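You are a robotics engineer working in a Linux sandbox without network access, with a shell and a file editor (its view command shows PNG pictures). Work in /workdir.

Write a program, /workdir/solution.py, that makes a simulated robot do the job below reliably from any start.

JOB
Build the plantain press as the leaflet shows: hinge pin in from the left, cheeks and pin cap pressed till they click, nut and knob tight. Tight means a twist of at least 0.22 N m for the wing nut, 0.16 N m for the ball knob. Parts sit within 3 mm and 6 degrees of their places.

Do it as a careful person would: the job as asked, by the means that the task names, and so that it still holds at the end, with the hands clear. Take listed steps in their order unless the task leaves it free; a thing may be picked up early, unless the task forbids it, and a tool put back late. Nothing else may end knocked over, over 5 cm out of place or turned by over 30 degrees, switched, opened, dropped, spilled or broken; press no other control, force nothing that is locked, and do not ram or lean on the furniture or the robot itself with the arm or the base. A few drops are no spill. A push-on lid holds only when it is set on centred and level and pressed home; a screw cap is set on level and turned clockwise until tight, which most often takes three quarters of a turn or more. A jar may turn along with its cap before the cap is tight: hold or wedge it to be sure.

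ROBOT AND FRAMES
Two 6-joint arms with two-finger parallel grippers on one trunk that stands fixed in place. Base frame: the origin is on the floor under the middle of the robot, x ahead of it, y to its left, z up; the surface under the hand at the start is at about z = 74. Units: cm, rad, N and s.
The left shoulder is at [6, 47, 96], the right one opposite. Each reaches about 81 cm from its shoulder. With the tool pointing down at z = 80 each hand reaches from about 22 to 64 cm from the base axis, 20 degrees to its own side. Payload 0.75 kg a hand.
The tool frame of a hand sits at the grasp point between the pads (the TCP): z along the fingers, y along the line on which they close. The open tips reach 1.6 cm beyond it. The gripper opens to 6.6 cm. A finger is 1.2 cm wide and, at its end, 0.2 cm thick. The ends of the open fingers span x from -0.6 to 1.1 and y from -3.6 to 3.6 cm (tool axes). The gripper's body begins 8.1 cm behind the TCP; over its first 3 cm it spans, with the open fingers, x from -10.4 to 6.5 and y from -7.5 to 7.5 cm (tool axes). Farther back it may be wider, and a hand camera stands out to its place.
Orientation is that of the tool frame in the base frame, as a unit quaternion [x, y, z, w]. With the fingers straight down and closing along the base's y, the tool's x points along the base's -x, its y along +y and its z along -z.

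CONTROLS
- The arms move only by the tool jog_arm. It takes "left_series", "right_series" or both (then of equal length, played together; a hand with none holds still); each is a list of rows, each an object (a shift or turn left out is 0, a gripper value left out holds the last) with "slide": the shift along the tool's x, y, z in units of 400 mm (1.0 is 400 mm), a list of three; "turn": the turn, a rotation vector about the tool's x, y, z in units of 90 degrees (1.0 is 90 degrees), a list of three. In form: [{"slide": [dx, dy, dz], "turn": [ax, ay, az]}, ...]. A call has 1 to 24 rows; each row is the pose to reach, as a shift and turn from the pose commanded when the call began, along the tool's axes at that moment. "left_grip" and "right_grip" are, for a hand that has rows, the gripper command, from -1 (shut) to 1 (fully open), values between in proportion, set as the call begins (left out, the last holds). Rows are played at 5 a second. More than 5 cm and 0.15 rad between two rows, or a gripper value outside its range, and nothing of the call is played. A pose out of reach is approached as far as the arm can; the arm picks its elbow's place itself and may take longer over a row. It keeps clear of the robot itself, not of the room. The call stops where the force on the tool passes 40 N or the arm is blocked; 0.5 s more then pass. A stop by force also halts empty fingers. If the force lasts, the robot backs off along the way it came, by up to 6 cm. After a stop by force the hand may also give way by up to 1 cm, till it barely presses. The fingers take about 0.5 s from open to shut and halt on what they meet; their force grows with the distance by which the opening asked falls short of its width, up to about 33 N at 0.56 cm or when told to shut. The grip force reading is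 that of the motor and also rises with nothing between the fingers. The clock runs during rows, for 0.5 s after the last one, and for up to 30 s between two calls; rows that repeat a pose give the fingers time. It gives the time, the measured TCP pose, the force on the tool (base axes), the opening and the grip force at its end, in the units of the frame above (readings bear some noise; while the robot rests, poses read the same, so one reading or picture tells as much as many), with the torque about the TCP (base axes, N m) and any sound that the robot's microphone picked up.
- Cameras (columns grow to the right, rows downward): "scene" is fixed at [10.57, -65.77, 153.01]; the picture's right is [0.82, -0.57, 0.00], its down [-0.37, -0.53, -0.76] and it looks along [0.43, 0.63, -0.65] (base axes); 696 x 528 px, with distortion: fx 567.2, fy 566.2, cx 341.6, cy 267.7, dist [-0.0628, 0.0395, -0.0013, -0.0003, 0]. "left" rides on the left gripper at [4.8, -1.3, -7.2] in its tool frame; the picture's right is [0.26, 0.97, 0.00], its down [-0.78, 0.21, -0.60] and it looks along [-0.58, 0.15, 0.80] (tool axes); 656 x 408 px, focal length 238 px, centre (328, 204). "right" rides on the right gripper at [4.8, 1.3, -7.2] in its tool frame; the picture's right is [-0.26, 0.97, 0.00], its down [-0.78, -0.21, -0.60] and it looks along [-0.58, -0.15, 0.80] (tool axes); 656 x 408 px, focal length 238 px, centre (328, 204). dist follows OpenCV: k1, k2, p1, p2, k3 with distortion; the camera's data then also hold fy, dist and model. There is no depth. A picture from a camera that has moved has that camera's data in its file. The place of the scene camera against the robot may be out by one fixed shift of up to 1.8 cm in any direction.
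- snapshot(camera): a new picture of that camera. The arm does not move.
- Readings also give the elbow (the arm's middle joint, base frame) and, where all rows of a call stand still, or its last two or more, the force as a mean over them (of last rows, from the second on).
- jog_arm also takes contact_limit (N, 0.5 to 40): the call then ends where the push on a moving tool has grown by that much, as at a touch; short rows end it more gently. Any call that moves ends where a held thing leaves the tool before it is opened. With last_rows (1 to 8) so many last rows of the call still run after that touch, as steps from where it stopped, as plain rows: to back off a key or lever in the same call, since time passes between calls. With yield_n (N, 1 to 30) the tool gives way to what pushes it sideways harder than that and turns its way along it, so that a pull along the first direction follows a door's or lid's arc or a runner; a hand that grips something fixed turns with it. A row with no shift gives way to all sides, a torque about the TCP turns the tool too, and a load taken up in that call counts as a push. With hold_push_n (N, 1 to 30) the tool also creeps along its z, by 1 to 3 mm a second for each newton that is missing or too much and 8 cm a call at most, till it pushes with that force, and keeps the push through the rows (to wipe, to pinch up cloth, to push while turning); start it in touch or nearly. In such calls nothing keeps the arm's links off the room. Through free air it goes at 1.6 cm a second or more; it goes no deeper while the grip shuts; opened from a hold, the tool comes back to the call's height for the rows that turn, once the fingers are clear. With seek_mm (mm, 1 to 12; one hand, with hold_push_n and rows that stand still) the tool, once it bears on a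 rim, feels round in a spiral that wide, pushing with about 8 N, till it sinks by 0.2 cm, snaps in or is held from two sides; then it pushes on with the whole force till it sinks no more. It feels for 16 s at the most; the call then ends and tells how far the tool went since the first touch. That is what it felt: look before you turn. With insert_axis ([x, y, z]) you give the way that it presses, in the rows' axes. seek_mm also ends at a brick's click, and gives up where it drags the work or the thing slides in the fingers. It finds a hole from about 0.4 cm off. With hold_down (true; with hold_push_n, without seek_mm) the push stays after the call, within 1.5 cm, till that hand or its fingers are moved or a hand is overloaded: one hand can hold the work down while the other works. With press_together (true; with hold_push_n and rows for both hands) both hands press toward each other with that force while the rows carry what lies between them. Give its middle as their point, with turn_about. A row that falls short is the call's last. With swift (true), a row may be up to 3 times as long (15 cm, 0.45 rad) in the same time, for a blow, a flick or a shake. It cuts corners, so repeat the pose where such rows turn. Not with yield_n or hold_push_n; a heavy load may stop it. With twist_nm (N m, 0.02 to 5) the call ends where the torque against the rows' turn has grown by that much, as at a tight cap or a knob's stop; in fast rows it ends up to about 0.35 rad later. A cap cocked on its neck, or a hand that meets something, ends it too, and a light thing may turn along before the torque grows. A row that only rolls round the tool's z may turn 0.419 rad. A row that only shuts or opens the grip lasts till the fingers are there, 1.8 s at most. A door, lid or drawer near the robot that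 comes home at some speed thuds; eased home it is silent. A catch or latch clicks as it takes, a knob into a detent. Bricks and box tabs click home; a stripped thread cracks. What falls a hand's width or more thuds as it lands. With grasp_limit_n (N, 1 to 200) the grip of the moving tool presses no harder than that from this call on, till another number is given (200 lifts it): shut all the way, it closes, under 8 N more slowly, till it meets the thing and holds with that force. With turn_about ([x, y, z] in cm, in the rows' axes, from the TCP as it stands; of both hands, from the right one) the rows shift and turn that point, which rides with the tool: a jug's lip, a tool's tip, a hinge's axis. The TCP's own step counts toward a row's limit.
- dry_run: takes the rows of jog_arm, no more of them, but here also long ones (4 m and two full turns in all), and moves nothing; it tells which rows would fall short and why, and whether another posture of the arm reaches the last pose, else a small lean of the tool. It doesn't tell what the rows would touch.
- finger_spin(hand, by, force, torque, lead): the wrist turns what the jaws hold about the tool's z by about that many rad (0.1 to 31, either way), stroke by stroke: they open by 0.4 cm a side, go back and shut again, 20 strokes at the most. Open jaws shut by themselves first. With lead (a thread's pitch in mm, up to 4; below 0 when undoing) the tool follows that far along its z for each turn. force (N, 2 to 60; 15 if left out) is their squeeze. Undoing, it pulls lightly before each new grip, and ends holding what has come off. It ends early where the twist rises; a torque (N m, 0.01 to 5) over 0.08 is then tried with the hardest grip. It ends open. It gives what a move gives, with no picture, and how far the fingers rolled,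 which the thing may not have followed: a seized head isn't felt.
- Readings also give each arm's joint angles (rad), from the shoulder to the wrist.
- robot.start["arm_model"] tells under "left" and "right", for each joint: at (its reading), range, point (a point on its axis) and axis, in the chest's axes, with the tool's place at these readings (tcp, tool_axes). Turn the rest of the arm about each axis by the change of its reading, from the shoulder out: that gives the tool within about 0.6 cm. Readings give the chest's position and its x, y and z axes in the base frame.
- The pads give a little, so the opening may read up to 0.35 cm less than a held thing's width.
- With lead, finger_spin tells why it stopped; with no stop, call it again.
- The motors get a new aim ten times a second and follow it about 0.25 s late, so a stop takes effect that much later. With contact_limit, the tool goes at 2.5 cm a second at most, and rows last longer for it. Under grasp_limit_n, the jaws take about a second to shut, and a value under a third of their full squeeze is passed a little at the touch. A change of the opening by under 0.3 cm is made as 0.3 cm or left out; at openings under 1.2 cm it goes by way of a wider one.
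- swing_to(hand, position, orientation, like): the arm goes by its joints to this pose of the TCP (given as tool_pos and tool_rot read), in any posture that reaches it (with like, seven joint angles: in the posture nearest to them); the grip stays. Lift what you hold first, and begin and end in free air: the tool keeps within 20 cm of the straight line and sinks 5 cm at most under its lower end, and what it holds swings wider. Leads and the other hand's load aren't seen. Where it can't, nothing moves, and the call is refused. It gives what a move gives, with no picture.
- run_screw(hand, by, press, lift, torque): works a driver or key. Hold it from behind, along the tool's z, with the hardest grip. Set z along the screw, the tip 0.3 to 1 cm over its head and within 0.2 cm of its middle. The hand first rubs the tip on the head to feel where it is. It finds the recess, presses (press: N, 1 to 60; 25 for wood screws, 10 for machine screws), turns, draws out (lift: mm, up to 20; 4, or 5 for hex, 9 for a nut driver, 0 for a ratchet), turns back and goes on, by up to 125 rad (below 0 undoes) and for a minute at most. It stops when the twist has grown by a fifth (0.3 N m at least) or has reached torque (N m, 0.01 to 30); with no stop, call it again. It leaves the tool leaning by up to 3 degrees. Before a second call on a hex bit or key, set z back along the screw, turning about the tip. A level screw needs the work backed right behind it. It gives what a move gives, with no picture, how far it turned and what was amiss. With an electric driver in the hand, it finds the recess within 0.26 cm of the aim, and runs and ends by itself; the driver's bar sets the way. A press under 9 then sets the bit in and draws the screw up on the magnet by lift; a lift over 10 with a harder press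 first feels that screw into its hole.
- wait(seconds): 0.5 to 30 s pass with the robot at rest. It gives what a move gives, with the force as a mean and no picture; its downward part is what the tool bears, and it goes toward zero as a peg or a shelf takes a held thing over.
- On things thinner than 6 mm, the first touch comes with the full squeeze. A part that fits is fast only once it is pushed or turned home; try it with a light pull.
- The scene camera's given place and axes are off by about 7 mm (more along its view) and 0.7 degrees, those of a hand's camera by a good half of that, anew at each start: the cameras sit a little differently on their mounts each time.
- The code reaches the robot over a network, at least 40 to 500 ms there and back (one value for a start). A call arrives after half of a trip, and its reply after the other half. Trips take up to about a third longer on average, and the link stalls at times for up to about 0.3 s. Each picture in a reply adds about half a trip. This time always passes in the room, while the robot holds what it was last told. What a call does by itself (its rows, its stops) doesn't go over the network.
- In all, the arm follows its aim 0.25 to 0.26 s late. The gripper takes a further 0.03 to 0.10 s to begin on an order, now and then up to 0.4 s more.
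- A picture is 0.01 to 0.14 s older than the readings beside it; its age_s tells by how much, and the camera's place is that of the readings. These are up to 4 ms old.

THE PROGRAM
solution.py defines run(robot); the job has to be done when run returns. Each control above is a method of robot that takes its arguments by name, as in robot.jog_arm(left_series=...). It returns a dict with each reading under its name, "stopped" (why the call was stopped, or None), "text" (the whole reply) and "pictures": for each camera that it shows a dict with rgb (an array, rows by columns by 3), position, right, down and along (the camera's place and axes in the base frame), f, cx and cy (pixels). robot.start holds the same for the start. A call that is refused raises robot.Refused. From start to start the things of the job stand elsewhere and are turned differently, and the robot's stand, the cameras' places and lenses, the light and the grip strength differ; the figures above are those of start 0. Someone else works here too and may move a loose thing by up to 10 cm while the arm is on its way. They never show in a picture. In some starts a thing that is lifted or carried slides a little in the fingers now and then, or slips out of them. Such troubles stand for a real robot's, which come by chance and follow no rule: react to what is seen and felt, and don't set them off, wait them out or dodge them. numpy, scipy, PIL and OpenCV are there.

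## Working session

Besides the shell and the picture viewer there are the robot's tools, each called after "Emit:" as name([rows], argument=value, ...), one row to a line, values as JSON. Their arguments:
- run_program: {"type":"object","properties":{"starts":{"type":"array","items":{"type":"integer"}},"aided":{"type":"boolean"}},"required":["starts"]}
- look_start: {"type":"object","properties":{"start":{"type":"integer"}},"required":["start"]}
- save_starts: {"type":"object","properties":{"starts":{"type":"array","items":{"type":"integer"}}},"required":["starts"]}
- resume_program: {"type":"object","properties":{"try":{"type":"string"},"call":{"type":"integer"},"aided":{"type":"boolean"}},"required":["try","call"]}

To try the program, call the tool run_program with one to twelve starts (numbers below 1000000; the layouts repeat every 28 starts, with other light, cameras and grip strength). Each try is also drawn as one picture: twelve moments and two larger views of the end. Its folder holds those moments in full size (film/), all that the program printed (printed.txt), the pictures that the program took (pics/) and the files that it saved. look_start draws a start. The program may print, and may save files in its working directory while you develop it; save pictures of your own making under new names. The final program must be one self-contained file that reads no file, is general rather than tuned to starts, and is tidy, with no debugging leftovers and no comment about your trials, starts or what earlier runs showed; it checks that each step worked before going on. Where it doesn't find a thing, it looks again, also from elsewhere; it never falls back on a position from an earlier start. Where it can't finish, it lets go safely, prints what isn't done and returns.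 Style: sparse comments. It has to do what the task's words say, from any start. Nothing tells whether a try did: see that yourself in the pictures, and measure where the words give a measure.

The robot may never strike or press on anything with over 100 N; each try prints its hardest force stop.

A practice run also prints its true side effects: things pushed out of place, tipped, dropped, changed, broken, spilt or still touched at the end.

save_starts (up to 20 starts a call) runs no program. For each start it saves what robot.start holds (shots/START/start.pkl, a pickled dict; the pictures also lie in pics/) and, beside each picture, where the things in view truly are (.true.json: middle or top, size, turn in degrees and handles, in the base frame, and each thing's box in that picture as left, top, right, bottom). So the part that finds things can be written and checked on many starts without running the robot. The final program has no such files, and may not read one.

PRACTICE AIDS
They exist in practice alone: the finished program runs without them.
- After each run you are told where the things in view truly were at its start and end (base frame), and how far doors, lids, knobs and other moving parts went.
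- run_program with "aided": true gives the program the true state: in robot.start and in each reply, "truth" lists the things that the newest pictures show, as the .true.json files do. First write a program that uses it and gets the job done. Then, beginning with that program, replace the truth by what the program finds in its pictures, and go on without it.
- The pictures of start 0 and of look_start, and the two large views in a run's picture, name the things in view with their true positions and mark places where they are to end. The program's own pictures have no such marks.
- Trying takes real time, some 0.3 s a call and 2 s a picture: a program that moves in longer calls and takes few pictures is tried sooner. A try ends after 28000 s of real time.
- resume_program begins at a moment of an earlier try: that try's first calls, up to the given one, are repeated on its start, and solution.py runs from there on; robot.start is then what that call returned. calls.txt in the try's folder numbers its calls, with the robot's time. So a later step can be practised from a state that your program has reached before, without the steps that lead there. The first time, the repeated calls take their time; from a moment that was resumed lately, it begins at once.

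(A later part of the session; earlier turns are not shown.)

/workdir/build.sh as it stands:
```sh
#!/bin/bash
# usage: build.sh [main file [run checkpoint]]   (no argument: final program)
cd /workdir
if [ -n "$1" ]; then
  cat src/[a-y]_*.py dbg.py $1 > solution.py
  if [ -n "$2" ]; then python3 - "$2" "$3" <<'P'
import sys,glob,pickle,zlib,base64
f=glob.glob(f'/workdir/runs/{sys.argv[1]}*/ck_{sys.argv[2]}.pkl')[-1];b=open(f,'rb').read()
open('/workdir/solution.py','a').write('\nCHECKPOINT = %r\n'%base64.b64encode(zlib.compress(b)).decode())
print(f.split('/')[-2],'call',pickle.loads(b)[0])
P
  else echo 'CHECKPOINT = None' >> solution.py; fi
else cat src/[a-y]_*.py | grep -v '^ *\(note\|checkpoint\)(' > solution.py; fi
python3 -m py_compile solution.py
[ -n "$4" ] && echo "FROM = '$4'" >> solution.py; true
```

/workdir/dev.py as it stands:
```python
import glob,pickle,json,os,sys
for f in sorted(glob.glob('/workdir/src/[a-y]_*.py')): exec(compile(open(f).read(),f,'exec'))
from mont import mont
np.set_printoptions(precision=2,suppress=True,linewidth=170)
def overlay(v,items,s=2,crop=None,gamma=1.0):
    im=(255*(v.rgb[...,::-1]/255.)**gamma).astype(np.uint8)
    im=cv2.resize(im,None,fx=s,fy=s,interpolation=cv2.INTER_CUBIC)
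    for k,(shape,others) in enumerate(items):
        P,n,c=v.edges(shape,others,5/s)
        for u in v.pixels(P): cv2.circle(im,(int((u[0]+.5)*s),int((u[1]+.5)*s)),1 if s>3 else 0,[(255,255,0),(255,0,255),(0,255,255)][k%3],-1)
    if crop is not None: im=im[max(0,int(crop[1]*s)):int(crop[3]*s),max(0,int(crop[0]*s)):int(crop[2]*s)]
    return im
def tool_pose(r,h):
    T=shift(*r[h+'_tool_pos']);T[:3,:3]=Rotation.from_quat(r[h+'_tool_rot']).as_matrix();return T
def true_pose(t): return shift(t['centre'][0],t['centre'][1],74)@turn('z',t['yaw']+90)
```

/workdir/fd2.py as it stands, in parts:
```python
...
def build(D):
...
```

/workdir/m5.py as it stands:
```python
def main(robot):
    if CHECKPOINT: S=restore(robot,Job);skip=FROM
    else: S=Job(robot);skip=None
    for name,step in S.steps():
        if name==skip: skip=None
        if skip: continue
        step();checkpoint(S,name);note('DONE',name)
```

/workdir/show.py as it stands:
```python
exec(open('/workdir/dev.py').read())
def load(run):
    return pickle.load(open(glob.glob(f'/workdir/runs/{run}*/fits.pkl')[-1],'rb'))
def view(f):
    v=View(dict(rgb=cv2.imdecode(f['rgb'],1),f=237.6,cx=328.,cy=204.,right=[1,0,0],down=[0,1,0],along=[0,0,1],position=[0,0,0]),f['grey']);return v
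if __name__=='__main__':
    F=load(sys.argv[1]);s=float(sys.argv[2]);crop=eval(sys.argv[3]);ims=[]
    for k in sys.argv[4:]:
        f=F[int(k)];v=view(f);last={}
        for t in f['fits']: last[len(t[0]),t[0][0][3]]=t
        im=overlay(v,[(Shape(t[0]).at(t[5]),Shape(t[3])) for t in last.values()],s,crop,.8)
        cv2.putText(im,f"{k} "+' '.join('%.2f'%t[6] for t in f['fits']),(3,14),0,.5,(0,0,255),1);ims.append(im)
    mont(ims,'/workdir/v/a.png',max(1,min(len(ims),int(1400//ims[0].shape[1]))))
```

View /workdir/runs/047_start0/film.png

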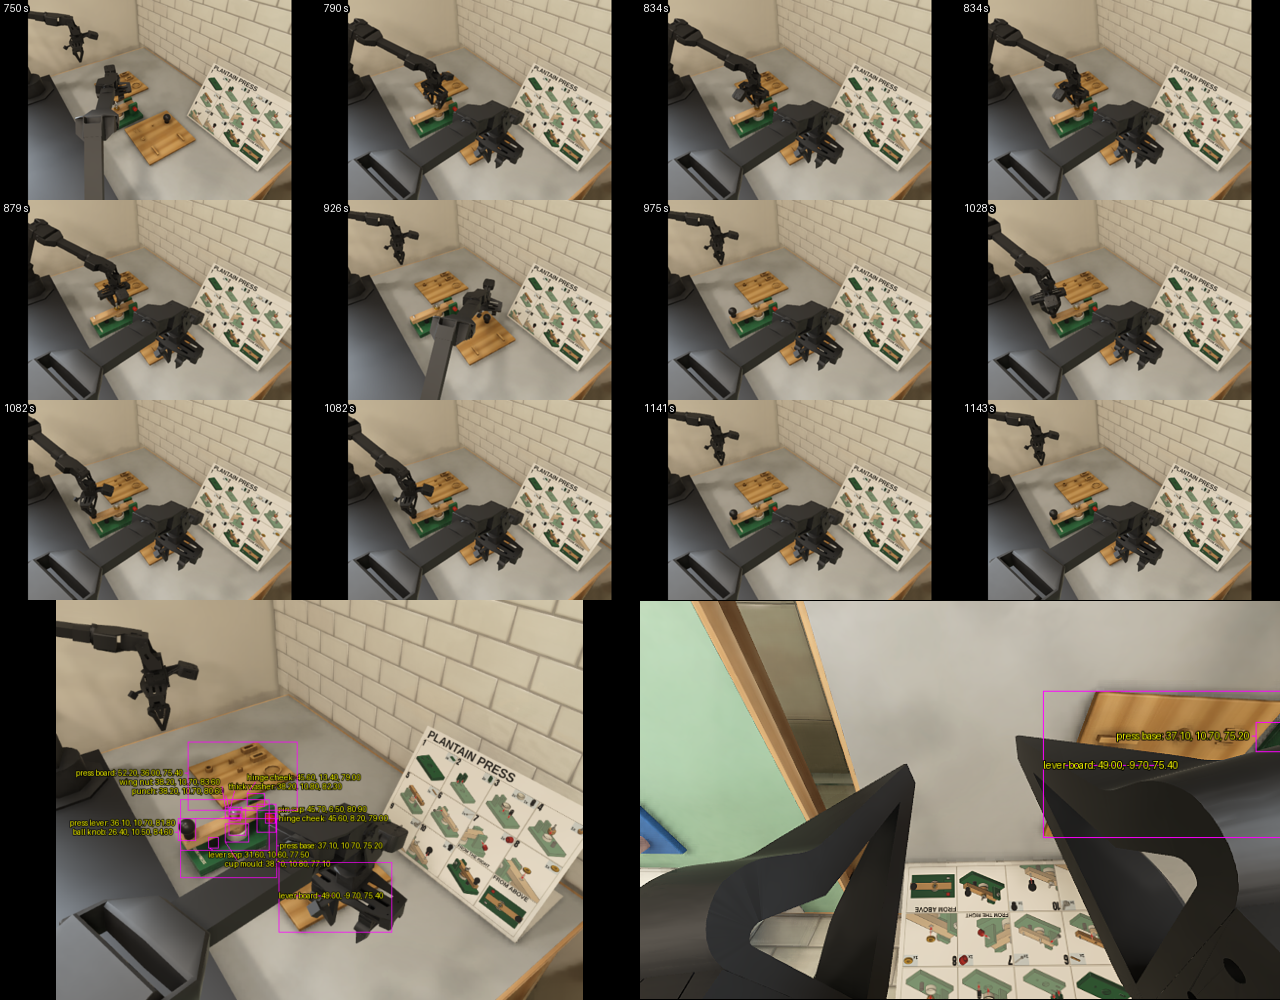

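```bash
cd /workdir
./build.sh m5.py
```

```text
(no output)
```

Emit:
run_program(starts=[1,2,3,4])

```text
start 1: the program ran to its end; ended at 697 s after 365 calls; force stops 0; side effects: none; picture: runs/048_start1/film.png
truly, at the start (base frame, cm): press base middle [55.8, 9.7, 75.2], turned -88.0 degrees; lever stop middle [45.8, 40.8, 77.7], turned -77.0 degrees; cup mould middle [63.6, 32.6, 76.6], turned -77.0 degrees; punch middle [49.5, 29.3, 78.8], turned -77.0 degrees; press lever middle [53.6, -23.8, 78.1], turned -103.0 degrees; hinge pin middle [53.8, 39.4, 76.8], turned 13.0 degrees; thick washer middle [48.1, -13.8, 76.3], turned -103.0 degrees; hinge cheek middle [60.3, 46.7, 79.4], turned -77.0 degrees; hinge cheek middle [61.7, 40.8, 79.4], turned -77.0 degrees; pin cap middle [49.6, -7.4, 76.2], turned -13.0 degrees; wing nut middle [57.0, -10.7, 76.3], turned -103.0 degrees; ball knob middle [64.0, -13.9, 77.7], turned -103.0 degrees; lever board middle [55.7, -16.6, 75.4], turned -103.0 degrees; press board middle [55.0, 36.7, 75.4], turned -77.0 degrees
truly, at the end (base frame, cm): press base middle [37.5, 7.5, 75.2], turned -89.0 degrees; lever stop middle [32.1, 7.3, 77.5], turned -124.0 degrees; cup mould middle [38.5, 7.6, 77.1], turned -110.0 degrees; punch middle [38.5, 7.8, 80.5], turned 178.0 degrees; press lever middle [36.4, 7.8, 81.8], turned -91.0 degrees; hinge pin middle [46.0, 7.6, 80.9], turned -179.0 degrees; thick washer middle [48.1, -13.8, 76.3], turned -103.0 degrees; hinge cheek middle [46.0, 10.2, 79.0], turned -89.0 degrees; hinge cheek middle [46.1, 5.0, 79.0], turned -89.0 degrees; wing nut middle [57.0, -10.7, 76.3], turned -103.0 degrees; ball knob middle [64.0, -13.9, 77.7], turned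 -103.0 degrees; lever board middle [55.7, -16.6, 75.4], turned -103.0 degrees; press board middle [54.8, 36.7, 75.4], turned -77.0 degrees; press leaflet middle [82.5, -20.0, 87.3], turned -89.0 degrees
[16 24s v4] lever board [ 55.21 -15.55 -13.68]
[19 32s v5] press board [55.83 36.1   6.89]
[23 38s v7] base [55.4   8.7  -3.48]
[23 38s v7] DONE survey
[42 81s v16] base [37.22  7.45  0.52]
[42 81s v16] DONE base
[69 134s v26] DONE right cheek
[76 146s v27] ROBOT jog_arm ['heard: snap']
[77 148s v27] DONE right cheek pressed
[104 198s v36] DONE left cheek
[110 209s v37] ROBOT jog_arm ['heard: snap']
[111 211s v37] DONE left cheek pressed
[143 269s v46] DONE cup
[170 320s v55] DONE stop
[202 383s v64] DONE punch
[269 521s v85] DONE lever
[313 599s v98] DONE pin
[322 615s v100] DONE pin home
[349 663s v109] DONE cap
[361 689s v111] ROBOT jog_arm ['stopped in row 6 (left hand): the arm was blocked (hand on something outside)']
Traceback (most recent call last):
  File "solution.py", line 1303, in run
    try: main(Spy(robot))
         ~~~~^^^^^^^^^^^^
  File "solution.py", line 1312, in main
    step();checkpoint(S,name);note('DONE',name)
    ~~~~^^
  File "solution.py", line 1147, in press_cap
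    raise Trouble('the cap has not clicked')
<run_path>.Trouble: the cap has not clicked

start 2: the program ran to its end; ended at 1134 s after 683 calls; force stops 0; side effects: none; picture: runs/048_start2/film.png
truly, at the start (base frame, cm): press base middle [54.3, 10.0, 75.2], turned -97.0 degrees; lever stop middle [51.1, 44.0, 77.7], turned -110.0 degrees; cup mould middle [61.6, 27.4, 76.6], turned -110.0 degrees; punch middle [48.0, 32.3, 78.8], turned -110.0 degrees; press lever middle [58.7, -22.4, 78.1], turned -89.0 degrees; hinge pin middle [57.1, 38.5, 76.8], turned -20.0 degrees; thick washer middle [51.0, -14.0, 76.3], turned -89.0 degrees; hinge cheek middle [66.6, 41.1, 79.4], turned -110.0 degrees; hinge cheek middle [64.5, 35.4, 79.4], turned -110.0 degrees; pin cap middle [50.9, -7.5, 76.2], turned 1.0 degrees; wing nut middle [58.9, -8.9, 76.3], turned -89.0 degrees; ball knob middle [66.4, -10.3, 77.7], turned -89.0 degrees; lever board middle [59.0, -14.9, 75.4], turned -89.0 degrees; press board middle [56.6, 35.6, 75.4], turned -110.0 degrees
truly, at the end (base frame, cm): press base middle [38.4, 7.3, 75.2], turned -99.0 degrees; cup mould middle [39.4, 7.2, 77.1], turned -139.0 degrees; punch middle [39.5, 7.2, 80.5], turned -105.0 degrees; press lever middle [37.4, 7.5, 81.8], turned -99.0 degrees; hinge pin middle [46.9, 6.1, 80.9], turned -9.0 degrees; thick washer middle [39.5, 7.3, 82.3], turned -81.0 degrees; hinge cheek middle [47.2, 8.5, 79.0], turned -99.0 degrees; hinge cheek middle [46.4, 3.3, 79.0], turned -99.0 degrees; pin cap middle [46.1, 1.7, 80.9], turned -9.0 degrees; wing nut middle [39.5, 7.2, 83.6], turned 175.0 degrees; ball knob middle [27.9, 9.1, 84.6], turned -57.0 degrees; press board middle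 [56.4, 35.6, 75.4], turned -110.0 degrees; lever board middle [58.8, -15.0, 75.4], turned -89.0 degrees
[16 20s v4] lever board [ 58.07 -14.63   2.79]
[19 26s v5] press board [ 56.26  35.6  -20.73]
[21 28s v6] base [53.63  9.84 -8.26]
[21 28s v6] DONE survey
[40 67s v15] base [38.09  7.21 -9.18]
[40 67s v15] DONE base
[68 113s v24] DONE right cheek
[76 124s v25] ROBOT jog_arm ['heard: snap']
[77 126s v25] DONE right cheek pressed
[105 173s v35] DONE left cheek
[112 184s v36] ROBOT jog_arm ['heard: snap']
[113 185s v36] DONE left cheek pressed
[148 241s v45] DONE cup
[174 284s v54] DONE stop
[199 326s v63] DONE punch
[270 448s v87] DONE lever
[308 508s v100] DONE pin
[319 525s v102] DONE pin home
[343 562s v111] DONE cap
[351 575s v113] ROBOT jog_arm ['heard: snap']
[353 580s v113] DONE cap pressed
[384 632s v122] DONE washer
[409 672s v131] DONE nut
[491 815s v135] DONE nut tight
[589 973s v165] DONE knob
[669 1112s v169] DONE knob tight
[672 1115s v170] aside 0.85
[681 1128s v172] aside 0.09
[681 1128s v172] DONE lever straight
[683 1134s v172] DONE hands clear

start 3: the program ran to its end; ended at 1152 s after 615 calls; force stops 0; side effects: press knob is still touched; picture: runs/048_start3/film.png
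truly, at the start (base frame, cm): press base middle [51.7, 8.9, 75.2], turned -89.0 degrees; lever stop middle [56.1, 37.3, 77.7], turned -72.0 degrees; cup mould middle [74.5, 30.6, 76.6], turned -72.0 degrees; punch middle [60.7, 26.2, 78.8], turned -72.0 degrees; press lever middle [55.4, -22.5, 78.1], turned -69.0 degrees; hinge pin middle [64.1, 36.6, 76.8], turned 18.0 degrees; thick washer middle [45.2, -17.3, 76.3], turned -69.0 degrees; hinge cheek middle [70.1, 44.4, 79.4], turned -72.0 degrees; hinge cheek middle [71.9, 38.7, 79.4], turned -72.0 degrees; pin cap middle [42.9, -11.2, 76.2], turned 21.0 degrees; wing nut middle [51.0, -9.8, 76.3], turned -69.0 degrees; ball knob middle [58.5, -8.5, 77.7], turned -69.0 degrees; lever board middle [53.1, -15.4, 75.4], turned -69.0 degrees
truly, at the end (base frame, cm): press base middle [36.1, 6.2, 75.2], turned -91.0 degrees; lever stop middle [30.5, 6.2, 77.5], turned -131.0 degrees; cup mould middle [37.1, 6.2, 77.1], turned -105.0 degrees; punch middle [37.1, 6.4, 80.6], turned 171.0 degrees; press lever middle [35.0, 6.5, 81.8], turned -93.0 degrees; hinge pin middle [44.6, 6.3, 80.9], turned 179.0 degrees; thick washer middle [37.1, 6.5, 82.3], turned -117.0 degrees; hinge cheek middle [44.6, 8.7, 79.0], turned -91.0 degrees; hinge cheek middle [44.5, 3.5, 79.0], turned -91.0 degrees; pin cap middle [44.5, 1.9, 80.9], turned -1.0 degrees; wing nut middle [37.1, 6.4, 83.6], turned 166.0 degrees; ball knob middle [25.4, 7.1, 87.4], turned -29.0 degrees; lever board middle [53.0, -15.5, 75.4], turned -69.0 degrees; press board middle [65.0, 34.0, 75.4], turned -72.0 degrees
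[17 27s v4] lever board [ 53.31 -16.2   23.92]
[20 34s v5] press board [65.65 34.66 19.59]
[22 36s v6] base [52.94  9.08  3.66]
[22 36s v6] DONE survey
[41 79s v15] base [36.85  6.32 -0.02]
[41 79s v15] DONE base
[68 133s v25] DONE right cheek
[75 146s v26] ROBOT jog_arm ['heard: snap']
[76 148s v26] DONE right cheek pressed
[106 203s v35] DONE left cheek
[114 217s v36] ROBOT jog_arm ['heard: snap']
[115 219s v36] DONE left cheek pressed
[141 272s v46] DONE cup
[173 329s v55] DONE stop
[203 389s v64] DONE punch
[279 533s v84] DONE lever
[319 605s v98] DONE pin
[327 619s v100] DONE pin home
[353 665s v109] DONE cap
[362 683s v111] ROBOT jog_arm ['heard: snap']
[364 689s v111] DONE cap pressed
[396 748s v120] DONE washer
[423 799s v129] DONE nut
[512 966s v133] DONE nut tight
Traceback (most recent call last):
  File "solution.py", line 1303, in run
    try: main(Spy(robot))
         ~~~~^^^^^^^^^^^^
  File "solution.py", line 1312, in main
    step();checkpoint(S,name);note('DONE',name)
    ~~~~^^
  File "solution.py", line 1235, in <lambda>
    yield part, lambda: self.mount(part)
                        ~~~~~~~~~~^^^^^^
  File "solution.py", line 1080, in mount
    self.insert(arm, part)
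    ~~~~~~~~~~~^^^^^^^^^^^
  File "solution.py", line 1050, in insert
    raise Trouble(f'the {part} does not go in')
<run_path>.Trouble: the knob does not go in

start 4: the program ran to its end; ended at 672 s after 356 calls; force stops 0; side effects: none; picture: runs/048_start4/film.png
truly, at the start (base frame, cm): press base middle [52.0, 10.4, 75.2], turned -97.0 degrees; lever stop middle [47.8, 44.8, 77.7], turned -102.0 degrees; cup mould middle [60.5, 30.0, 76.6], turned -102.0 degrees; punch middle [46.3, 32.9, 78.8], turned -102.0 degrees; press lever middle [53.2, -19.5, 78.1], turned -89.0 degrees; hinge pin middle [54.4, 40.3, 76.8], turned -12.0 degrees; thick washer middle [45.4, -11.2, 76.3], turned -89.0 degrees; hinge cheek middle [63.5, 44.2, 79.4], turned -102.0 degrees; hinge cheek middle [62.2, 38.3, 79.4], turned -102.0 degrees; pin cap middle [45.2, -4.7, 76.2], turned 2.0 degrees; wing nut middle [53.3, -6.0, 76.3], turned -89.0 degrees; ball knob middle [60.8, -7.4, 77.7], turned -89.0 degrees; press board middle [54.4, 37.4, 75.4], turned -102.0 degrees; lever board middle [53.4, -12.0, 75.4], turned -89.0 degrees
truly, at the end (base frame, cm): press base middle [36.6, 8.7, 75.2], turned -100.0 degrees; lever stop middle [31.2, 9.6, 77.5], turned -139.0 degrees; cup mould middle [37.6, 8.6, 77.1], turned -142.0 degrees; punch middle [37.7, 8.8, 80.5], turned -104.0 degrees; press lever middle [35.5, 9.3, 81.8], turned -103.0 degrees; hinge pin middle [44.9, 7.1, 80.9], turned 170.0 degrees; thick washer middle [45.4, -11.3, 76.3], turned -89.0 degrees; hinge cheek middle [45.4, 9.7, 79.0], turned -100.0 degrees; hinge cheek middle [44.5, 4.6, 79.0], turned -100.0 degrees; pin cap middle [46.3, -0.8, 76.2], turned -124.0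 degrees; wing nut middle [53.3, -6.1, 76.3], turned -89.0 degrees; ball knob middle [60.8, -7.4, 77.7], turned -89.0 degrees; lever board middle [53.4, -12.1, 75.4], turned -89.0 degrees; press board middle [54.2, 37.4, 75.4], turned -101.0 degrees
[16 25s v4] lever board [ 52.27 -11.51   5.06]
[19 32s v5] press board [53.58 37.5  -7.37]
[21 34s v6] base [53.53 10.42 -2.43]
[21 34s v6] DONE survey
[38 71s v14] base [37.    9.37 -5.23]
[38 71s v14] DONE base
[69 132s v24] DONE right cheek
[75 143s v25] ROBOT jog_arm ['heard: snap']
[76 145s v25] DONE right cheek pressed
[105 198s v34] DONE left cheek
[112 210s v35] ROBOT jog_arm ['heard: snap']
[113 212s v35] DONE left cheek pressed
[145 270s v44] DONE cup
[169 315s v53] DONE stop
[198 368s v62] DONE punch
[271 511s v82] DONE lever
[307 576s v95] DONE pin
[315 590s v97] DONE pin home
[338 633s v106] DONE cap
[352 664s v108] ROBOT jog_arm ['stopped in row 6 (left hand): the arm was blocked (hand on something outside)']
Traceback (most recent call last):
  File "solution.py", line 1303, in run
    try: main(Spy(robot))
         ~~~~^^^^^^^^^^^^
  File "solution.py", line 1312, in main
    step();checkpoint(S,name);note('DONE',name)
    ~~~~^^
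  File "solution.py", line 1147, in press_cap
    raise Trouble('the cap has not clicked')
<run_path>.Trouble: the cap has not clicked
```

```bash
cd /workdir; for s in 1 4 2 3; do echo == $s; sed -n '/DONE pin$/,/DONE cap pressed/p' runs/048_start$s/notes.txt | grep -v 'look\|checkpoint' | cut -c1-170; done
```

```text
== 1
[313 599s v98] DONE pin
[322 615s v100] touch [ 4.4 -0.3 -1.7] [8.4  4.39 6.86]
[322 615s v100] DONE pin home
[322 615s v100] grip cap 20 1.0 2.24
[326 624s v101] find cap 0.99 [-0.03  0.05 -0.01  0.02  0.   -0.02]
[328 627s v102] find cap 0.99 [-0.03  0.01 -0.03  0.06  0.    0.06]
[332 635s v102] at grip [ 0.1  -0.02  0.06  0.21  0.29 -0.02]
[333 636s v102] width 1.91
[335 640s v103] hold 1.0 1 1.91 [-0.07 -0.03 -0.06 -0.01  0.11 -0.08]
[337 645s v104] hold 0.97 1 1.91 [-0.06 -0.01 -0.08 -0.08 -0.4  -0.19]
[337 645s v104] find pin 0.0 [ 0.  0.  0.  0. -0.  0.]
[339 648s v105] hold 0.97 1 1.91 [-0.05 -0.01 -0.09 -0.01 -0.52 -0.05]
[339 648s v105] find pin 0.6 [ 0.01 -0.   -0.    0.    0.    0.2 ]
[341 651s v106] hold 0.89 7 1.91 [-0.04 -0.01 -0.12 -0.02 -0.49 -0.08]
[342 653s v106] over 1.1 [-0.02 -1.45 -0.04 -0.34 -0.    0.28]
[344 656s v107] hold 0.69 7 1.91 [-0.04 -0.   -0.13 -0.03 -0.48 -0.09]
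[344 656s v107] probe [-0.15 -0.77 -0.03 -0.31  0.24  0.26] [-3.5 -5.6  0.3]
[346 658s v108] hold 0.71 1 1.91 [-0.03 -0.   -0.13 -0.05 -0.56 -0.18]
[346 658s v108] down [ 0.03 -0.62 -0.12 -0.39  0.24  0.01] [-4.7 -5.4 -0.2]
[349 663s v109] find cap 0.0 [  0.11  -0.63  -0.09  -0.2  -19.97  -0.09]
[349 663s v109] DONE cap
[356 675s v111] touch [-0.5  0.4 -0.7] [ 7.85 -4.81  6.85]
[357 679s v111] squeeze 14 [ 0.   -0.07  0.3 ] [-0.5   0.54  0.13]
[358 681s v111] squeeze 18 [-0.06 -0.05  0.27] [-0.82  0.48 -0.17]
[359 684s v111] squeeze 22 [-0.29 -0.29  0.22] [-0.29  0.24  0.27]
[360 687s v111] squeeze 26 [-0.44 -0.28  0.21] [-0.56  0.75  0.55]
[361 689s v111] ROBOT jog_arm ['stopped in row 6 (left hand): the arm was blocked (hand on something outside)']
== 4
[307 576s v95] DONE pin
[315 590s v97] touch [-1.5  2.7 -1. ] [8.38 4.45 6.87]
[315 590s v97] DONE pin home
[315 590s v97] grip cap 20 1.16 2.1
[319 600s v98] find cap 0.98 [-0.04  0.04 -0.02  0.07 -0.   -0.15]
[321 603s v99] find cap 0.99 [-0.03  0.07 -0.04  0.14 -0.    0.06]
[322 606s v99] at grip [-0.06 -0.04 -0.02  0.13  0.09 -0.35]
[323 608s v99] width 1.9
[325 611s v100] hold 0.93 1 1.9 [ 0.04 -0.02 -0.02  0.   -0.63  0.04]
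[327 617s v101] hold 0.79 7 1.9 [ 0.03 -0.01  0.01 -0.06 -0.53 -0.17]
[327 617s v101] find pin 0.0 [ 0. -0.  0.  0.  0.  0.]
[329 620s v102] hold 0.86 7 1.9 [ 0.05 -0.   -0.02 -0.04 -0.66 -0.09]
[329 620s v102] find pin 0.7 [-0.01  0.06  0.02 -0.29  0.   -0.29]
[331 623s v103] hold 0.94 1 1.9 [ 0.05 -0.   -0.02 -0.03 -0.54 -0.03]
[331 623s v103] over 1.1 [-0.01 -1.55 -0.01 -0.3   0.31  0.03]
[333 626s v104] hold 0.82 7 1.9 [ 0.07  0.01 -0.05 -0.07 -0.45 -0.15]
[333 626s v104] probe [ 0.07 -0.7  -0.13 -0.47 -0.13  0.19] [-1.8 -2.7 -0.5]
[335 628s v105] hold 0.67 1 1.9 [ 0.07  0.01 -0.07 -0.08 -0.45 -0.14]
[335 628s v105] down [-0.09 -0.45 -0.11 -0.04  0.27 -0.03] [-3.3 -6.2 -0.1]
[338 633s v106] find cap 0.0 [ -0.06  -0.4   -0.04   0.12 -29.85  -0.04]
[338 633s v106] DONE cap
[346 648s v108] touch [-2.6 -2.5  0.1] [ 7.86 -4.83  7.02]
[347 651s v108] squeeze 14 [ 0.28 -0.07  0.24] [-0.33  0.61  0.42]
[348 654s v108] squeeze 18 [-0.37 -0.65  0.22] [-2.33  2.06  0.52]
[349 656s v108] squeeze 22 [-0.52 -0.76  0.2 ] [-2.37  2.1   0.56]
[350 659s v108] squeeze 26 [-0.39 -0.73  0.29] [-2.37  2.02  0.53]
[351 662s v108] squeeze 30 [-0.39 -0.74  0.17] [-2.38  2.1   0.6 ]
[352 664s v108] ROBOT jog_arm ['stopped in row 6 (left hand): the arm was blocked (hand on something outside)']
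== 2
[308 508s v100] DONE pin
[319 525s v102] touch [-0.8  1.5 -0.9] [8.57 4.45 6.87]
[319 525s v102] DONE pin home
[319 525s v102] grip cap 20 1.25 2.01
[323 534s v103] find cap 1.0 [-0.03  0.03 -0.01  0.03 -0.    0.07]
[325 536s v104] find cap 1.0 [-0.02  0.01 -0.02  0.05 -0.    0.39]
[327 540s v104] at grip [-0.01 -0.04  0.09  0.2  -0.19  0.32]
[328 542s v104] width 1.9
[330 545s v105] hold 1.0 1 1.9 [-0.05 -0.03 -0.09  0.02  0.23 -0.04]
[332 549s v106] hold 0.97 1 1.9 [-0.02 -0.01 -0.15 -0.02 -0.04 -0.09]
[332 549s v106] find pin 0.0 [ 0.  0.  0.  0.  0. -0.]
[334 551s v107] hold 0.97 1 1.9 [ 0.   -0.02 -0.19  0.01 -0.04 -0.01]
[334 551s v107] find pin 0.8 [-0.01  0.01  0.   -0.06  0.   -0.02]
[336 554s v108] hold 0.95 1 1.9 [ 0.01 -0.02 -0.2  -0.02  0.03 -0.1 ]
[336 554s v108] over 1.1 [-0.   -1.38  0.01  0.07  0.14  0.04]
[338 556s v109] hold 0.92 1 1.9 [ 0.02 -0.01 -0.21 -0.02  0.22 -0.08]
[338 556s v109] probe [-0.06 -0.69 -0.03 -0.16  0.15 -0.03] [-5.  -5.5  0.1]
[340 558s v110] hold 0.78 1 1.9 [ 0.02 -0.02 -0.22 -0.05  0.25 -0.17]
[340 558s v110] down [-0.   -0.29  0.08 -0.07  0.05 -0.03] [-3.9 -5.   0.1]
[343 562s v111] find cap 0.98 [ -0.05  -0.34   0.07  -0.08 -10.02  -0.33]
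[343 562s v111] DONE cap
[350 572s v113] touch [ 0.9  0.7 -1.8] [ 8.06 -5.22  6.85]
[351 575s v113] ROBOT jog_arm ['heard: snap']
[351 575s v113] squeeze 14 [0.19 0.01 0.24] [-0.07  0.16  0.09]
[353 580s v113] DONE cap pressed
== 3
[319 605s v98] DONE pin
[327 619s v100] touch [-0.9  1.3 -1.3] [8.29 4.43 6.76]
[327 619s v100] DONE pin home
[327 619s v100] grip cap 20 1.69 2.15
[331 630s v101] find cap 0.99 [-0.03  0.   -0.01  0.05 -0.    0.01]
[333 632s v102] find cap 0.99 [-0.04 -0.01 -0.03  0.12 -0.    0.08]
[335 636s v102] at grip [ 0.06 -0.02  0.1  -0.11  0.07 -0.39]
[336 638s v102] width 1.91
[338 642s v103] hold 0.99 1 1.91 [-0.08 -0.02 -0.09 -0.08 -0.81 -0.29]
[340 647s v104] hold 0.94 1 1.91 [-0.05 -0.   -0.12 -0.06 -0.75 -0.19]
[340 647s v104] find pin 0.0 [ 0.  0.  0.  0. -0.  0.]
[342 650s v105] hold 0.99 1 1.91 [-0.03 -0.01 -0.16 -0.03 -0.4  -0.2 ]
[342 650s v105] find pin 0.74 [-0.    0.04  0.01 -0.2   0.   -0.19]
[344 653s v106] hold 0.83 7 1.91 [-0.01 -0.01 -0.18 -0.03 -0.63 -0.11]
[346 656s v106] over 1.1 [-0.07 -1.42 -0.    0.13  0.38 -0.44]
[348 659s v107] hold 0.7 7 1.91 [-0.01 -0.01 -0.19 -0.05 -0.51 -0.2 ]
[348 659s v107] probe [ 0.05 -0.67 -0.12 -0.09  0.12  0.27] [ 1.4  0.9 -0.7]
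[350 661s v108] hold 0.65 1 1.91 [-0.   -0.   -0.2  -0.05 -0.59 -0.15]
[350 661s v108] down [-0.   -0.44  0.01 -0.04 -0.01  0.18] [-5.4 -6.5 -0.6]
[353 665s v109] find cap 0.71 [ -0.07  -0.43   0.07   0.08 -10.09  -0.94]
[353 665s v109] DONE cap
[360 677s v111] touch [-0.2 -1.3  0.2] [ 8.02 -5.23  6.83]
[361 681s v111] squeeze 14 [0.13 0.01 0.16] [ 0.05 -0.02  0.03]
[362 683s v111] ROBOT jog_arm ['heard: snap']
[362 683s v111] squeeze 18 [0.1  0.07 0.09] [0.02 0.13 0.14]
[364 689s v111] DONE cap pressed
```

```bash
cd /workdir; python3 show.py 048_start1 1.5 "(150,40,500,300)" 105 106 107 108 109 110; cp v/a.png v/b.png;  python3 show.py 048_start2 1.5 "(150,40,500,300)" 108 109 110 111 112 113
```

```text
(no output)
```

View /workdir/v/b.png

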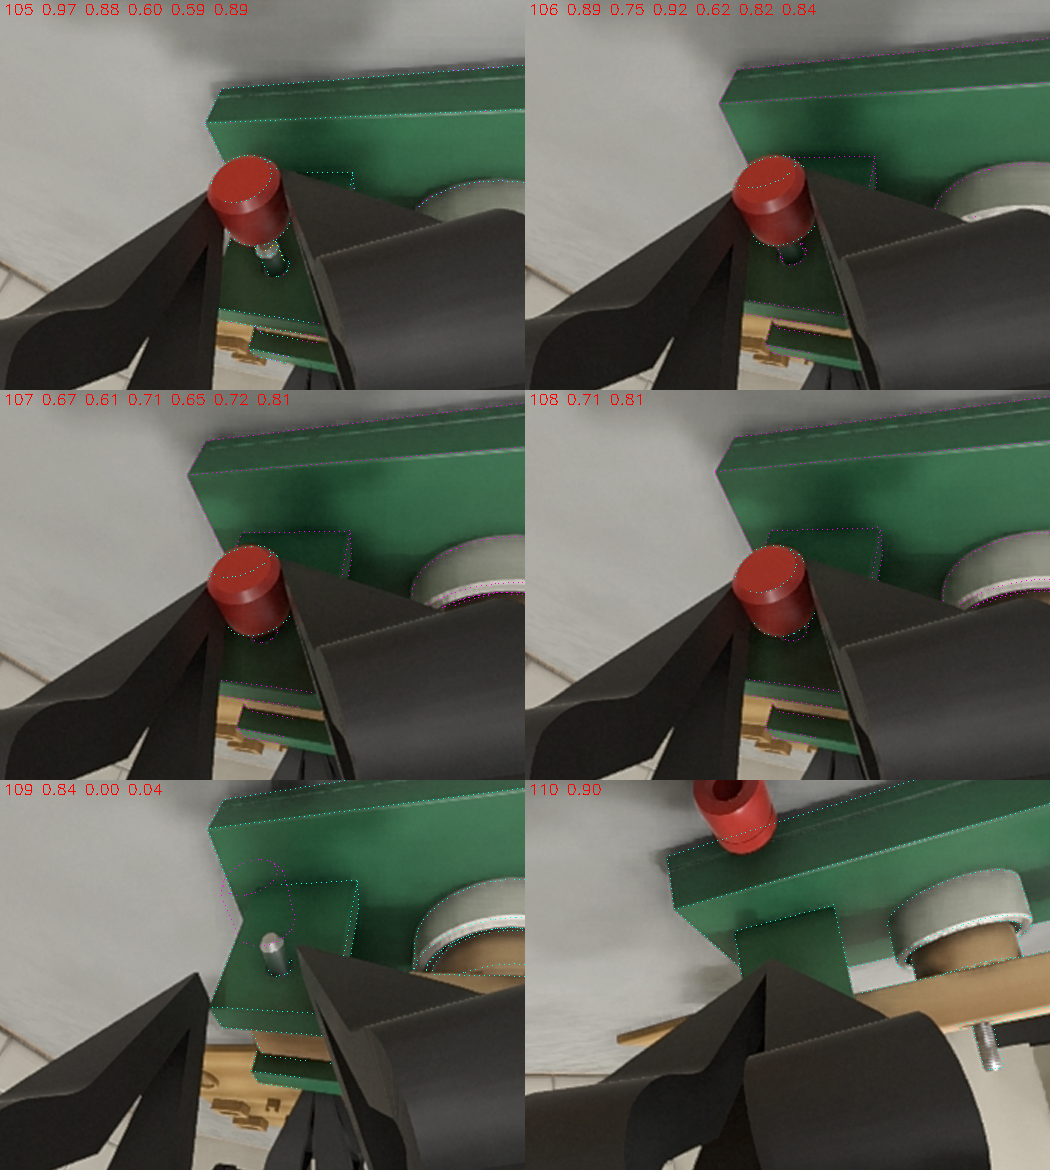

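View /workdir/v/a.png

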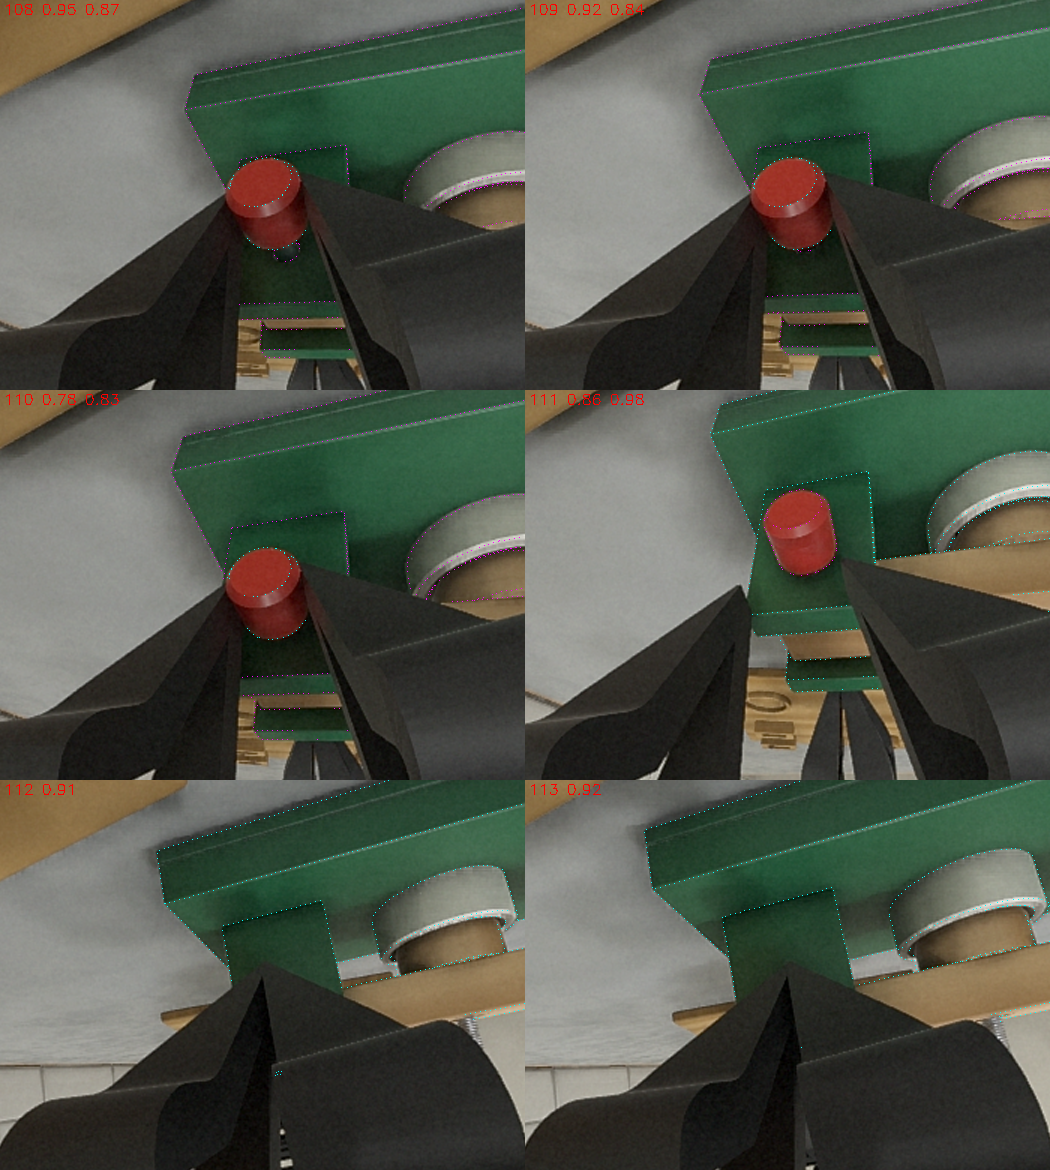

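```bash
cd /workdir; for s in 2 3; do echo == $s; sed -n '/DONE nut$/,/DONE knob$/p' runs/048_start$s/notes.txt | grep -v 'look\|checkpoint\|back\|hold' | cut -c1-150 | head -48; done; python3 show.py 048_start3 1.5 "(150,20,500,280)" 132 137 138 139 140 141
```

```text
== 2
[409 672s v131] DONE nut
[415 688s v132] find nut 0.84 [  0.04   0.01   0.62   1.38  -0.41 -20.26]
[417 691s v133] find nut 0.72 [  0.02  -0.01   0.62   1.38  -0.34 -20.36]
[419 696s v133] above 0.62 [-0.   -0.01 -0.41 -0.1   0.05  0.29]
[484 806s v133] tighten 2246.89 60 0.36 0.27 1.57 19.08
[485 807s v133] tighten 2252.0 6.3 0.46 0.37 1.57 13.96
[490 815s v134] find lever 0.95 [ 0.01  0.15  0.   -0.08  0.04 -1.67]
[491 815s v135] find nut 0.82 [-0.08  0.17 -0.03  0.89  0.63 90.8 ]
[491 815s v135] DONE nut tight
[492 820s v135] grip knob 44 0.15 0.0
[496 828s v136] find knob 0.93 [-0.05 -0.07  0.05  0.01 -0.04  0.  ]
[498 830s v137] find knob 0.78 [-0.2  -0.23  0.1   0.05 -0.06 -0.36]
[502 838s v137] at grip [-0.   -0.04  0.02 -0.08 -0.09  0.35]
[503 839s v137] width 3.53
[508 851s v139] find lever 0.97 [ 0.03  0.19 -0.04 -0.01  0.13 -1.62]
[510 853s v140] find lever 0.93 [ 0.07  0.29 -0.13  0.61 -0.19 -2.03]
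[518 865s v141] over 1.6 [ 0.07  0.07  1.92 -0.09 -0.69  0.33]
[520 867s v142] probe [ 0.12  0.06  1.67 -0.15 -0.44  0.65] [-1.4 -3.   1.4]
[522 873s v143] stir [ 0.12  0.03  1.68  0.09 -0.37  0.68] [ 0.1 -0.5  6.2]
[528 881s v145] over 1.6 [ 0.04  0.05  1.89 -0.02 -0.08 -0.13]
[530 883s v146] probe [ 0.05  0.14  1.68  1.09  0.76 -0.11] [1. 0. 2.]
[532 889s v147] stir [ 0.13  0.08  1.68  0.93  0.23 -0.14] [-1.4 -2.3  6.7]
[541 900s v149] over 1.6 [ 0.08  0.08  1.9   0.28  0.13 -0.35]
[543 902s v150] probe [ 0.1   0.15  1.7   0.22  0.31 -0.32] [-0.1 -0.1  1.6]
[545 908s v151] stir [ 0.01  0.19  1.74  2.29  1.72 -0.13] [-0.6 -2.   5.4]
[553 919s v153] over 1.6 [ 0.04 -0.    1.75  0.12  0.34 -0.37]
[555 921s v154] probe [ 0.1   0.07  1.71  1.14  0.38 -0.35] [-1.6 -2.7  1.9]
[557 927s v155] stir [ 0.11  0.07  1.72  1.15  0.68 -0.36] [-1.5 -1.   5. ]
[567 940s v157] over 1.6 [ 0.06 -0.02  1.89 -0.18  0.35  0.13]
[569 942s v158] probe [0.07 0.06 1.71 0.44 0.53 0.37] [-1.  -0.3  1.6]
[571 948s v159] stir [0.08 0.04 1.72 0.59 1.27 0.3 ] [ 0.  -0.9  5.2]
[580 960s v161] over 1.6 [ 0.02  0.04  1.84  0.05  0.09 -0.03]
[582 962s v162] probe [ 0.18  0.01  1.74 -0.44 -0.31  0.18] [0.7 0.7 1. ]
[584 967s v163] stir [-0.09 -0.23  1.23 -2.31  0.05  0.32] [-0.7 -2.   1.5]
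[586 969s v164] down [-0.12 -0.18  0.84  0.13 -1.27  1.65] [-0.5 -0.5  0.5]
[589 973s v165] find knob 0.99 [-0.04  0.51  0.74  0.26 -0.53 41.29]
[589 973s v165] DONE knob
== 3
[423 799s v129] DONE nut
[429 816s v130] find nut 0.87 [ -0.09  -0.1    0.73  -0.14   0.09 -15.26]
[431 819s v131] find nut 0.76 [ -0.07  -0.1    0.72  -0.13   0.12 -14.81]
[432 822s v131] above 0.75 [-0.04 -0.03 -0.65  0.07  0.02 -0.1 ]
[494 938s v131] tighten 2192.09 60 0.22 0.12 1.57 -87.32
[495 939s v131] tighten 2206.23 15.0 0.26 0.16 1.57 -101.46
[496 940s v131] tighten 2218.99 14.0 0.29 0.19 1.57 -114.22
[497 942s v131] tighten 2230.06 11.9 0.3 0.2 1.57 -125.29
[498 943s v131] tighten 2240.17 11.2 0.31 0.21 1.57 -135.4
[499 944s v131] tighten 2249.45 10.5 0.33 0.23 1.6 -144.69
[500 945s v131] tighten 2257.48 9.1 0.28 0.18 1.62 -152.71
[503 952s v131] tighten 2269.01 12.6 0.42 0.32 1.69 15.54
[504 953s v131] tighten 2272.99 5.0 0.3 0.2 1.71 11.56
[505 954s v131] tighten 2282.99 11.2 0.44 0.34 1.73 1.56
[506 956s v131] tighten 2286.52 5.0 0.52 0.42 1.71 -1.97
[511 966s v132] find lever 0.96 [ 0.01  0.29 -0.    0.24 -0.   -2.78]
[512 966s v133] find nut 0.86 [-0.06  0.29  0.03  0.04 -0.12 75.13]
[512 966s v133] DONE nut tight
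[513 972s v133] grip knob 28 0.24 0.02
[517 980s v134] find knob 0.85 [-0.02 -0.03  0.03  0.01  0.1   0.08]
[519 983s v135] find knob 0.85 [-0.1  -0.04  0.07  0.08  0.31  0.35]
[521 988s v135] at grip [-0.05 -0.02 -0.   -0.22 -0.16  0.32]
[522 990s v135] width 3.52
[527 1001s v137] find lever 0.95 [-0.03  0.29 -0.07  0.32 -0.28 -2.19]
[529 1004s v138] find lever 0.95 [-0.    0.33 -0.13  0.59 -0.4  -2.33]
[533 1012s v139] over 1.6 [ 0.07  0.04  1.9   0.17  0.03 -0.04]
[535 1014s v140] probe [ 0.14 -0.01  1.77  0.32  0.02 -0.04] [-1.4 -3.5  2.1]
[537 1020s v141] stir [ 0.18 -0.01  1.76  0.3   0.01 -0.34] [0.7 2.2 5.5]
[542 1027s v143] over 1.6 [ 0.04  0.03  1.78  0.03  0.24 -0.41]
[544 1029s v144] probe [ 0.19  0.07  1.8   0.22 -0.26 -0.52] [-2.5 -4.   3.6]
[546 1035s v145] stir [ 0.19  0.1   1.78  0.75 -0.45 -0.76] [1.5 1.7 5.5]
[551 1042s v147] over 1.6 [ 0.08 -0.01  1.83  0.05  0.16 -0.17]
[553 1044s v148] probe [ 0.13 -0.02  1.77  0.76 -0.27 -0.01] [-0.4 -0.6  4.2]
[555 1050s v149] stir [ 0.17 -0.    1.78  1.22 -0.12 -0.37] [ 0.2 -1.3  5.4]
[560 1057s v151] over 1.6 [ 0.01  0.02  1.78 -0.36  0.03  0.4 ]
[562 1059s v152] probe [ 0.09  0.01  1.81 -0.69 -0.36  0.44] [1.2 1.2 3.9]
[564 1065s v153] stir [ 0.09  0.02  1.81 -0.34 -0.41  0.13] [0.9 3.1 6. ]
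[569 1072s v155] over 1.6 [ 0.05 -0.02  1.86 -0.49  0.11  0.2 ]
[571 1074s v156] probe [ 0.09  0.04  1.8   0.35 -0.06  0.3 ] [-1.  -3.1  2.8]
[573 1081s v157] stir [ 0.13  0.04  1.78  0.41 -0.32  0.17] [0.6 2.5 6.4]
[583 1096s v159] over 1.6 [ 0.13  0.07  1.91  0.3  -0.4  -0.02]
[585 1098s v160] probe [ 0.15  0.02  1.8   0.79 -0.77  0.15] [-1.6 -2.6  2.6]
[587 1104s v161] stir [ 0.13  0.07  1.81  1.56 -0.79 -0.2 ] [0.  2.2 4.9]
[594 1115s v163] over 1.6 [ 0.1  -0.03  1.88  0.23  0.16 -0.46]
[596 1117s v164] probe [ 0.11 -0.03  1.79  0.61 -0.14 -0.33] [-1.8 -3.9  3.1]
[598 1123s v165] stir [ 0.11 -0.04  1.77  0.89 -0.16 -0.61] [-0.8 -0.8  5.6]
[608 1139s v167] over 1.6 [ 0.11 -0.03  1.87 -0.32 -0.19  0.2 ]
[610 1141s v168] probe [ 0.13  0.01  1.79  0.13 -0.34  0.19] [-2.7 -3.5  3.5]
```

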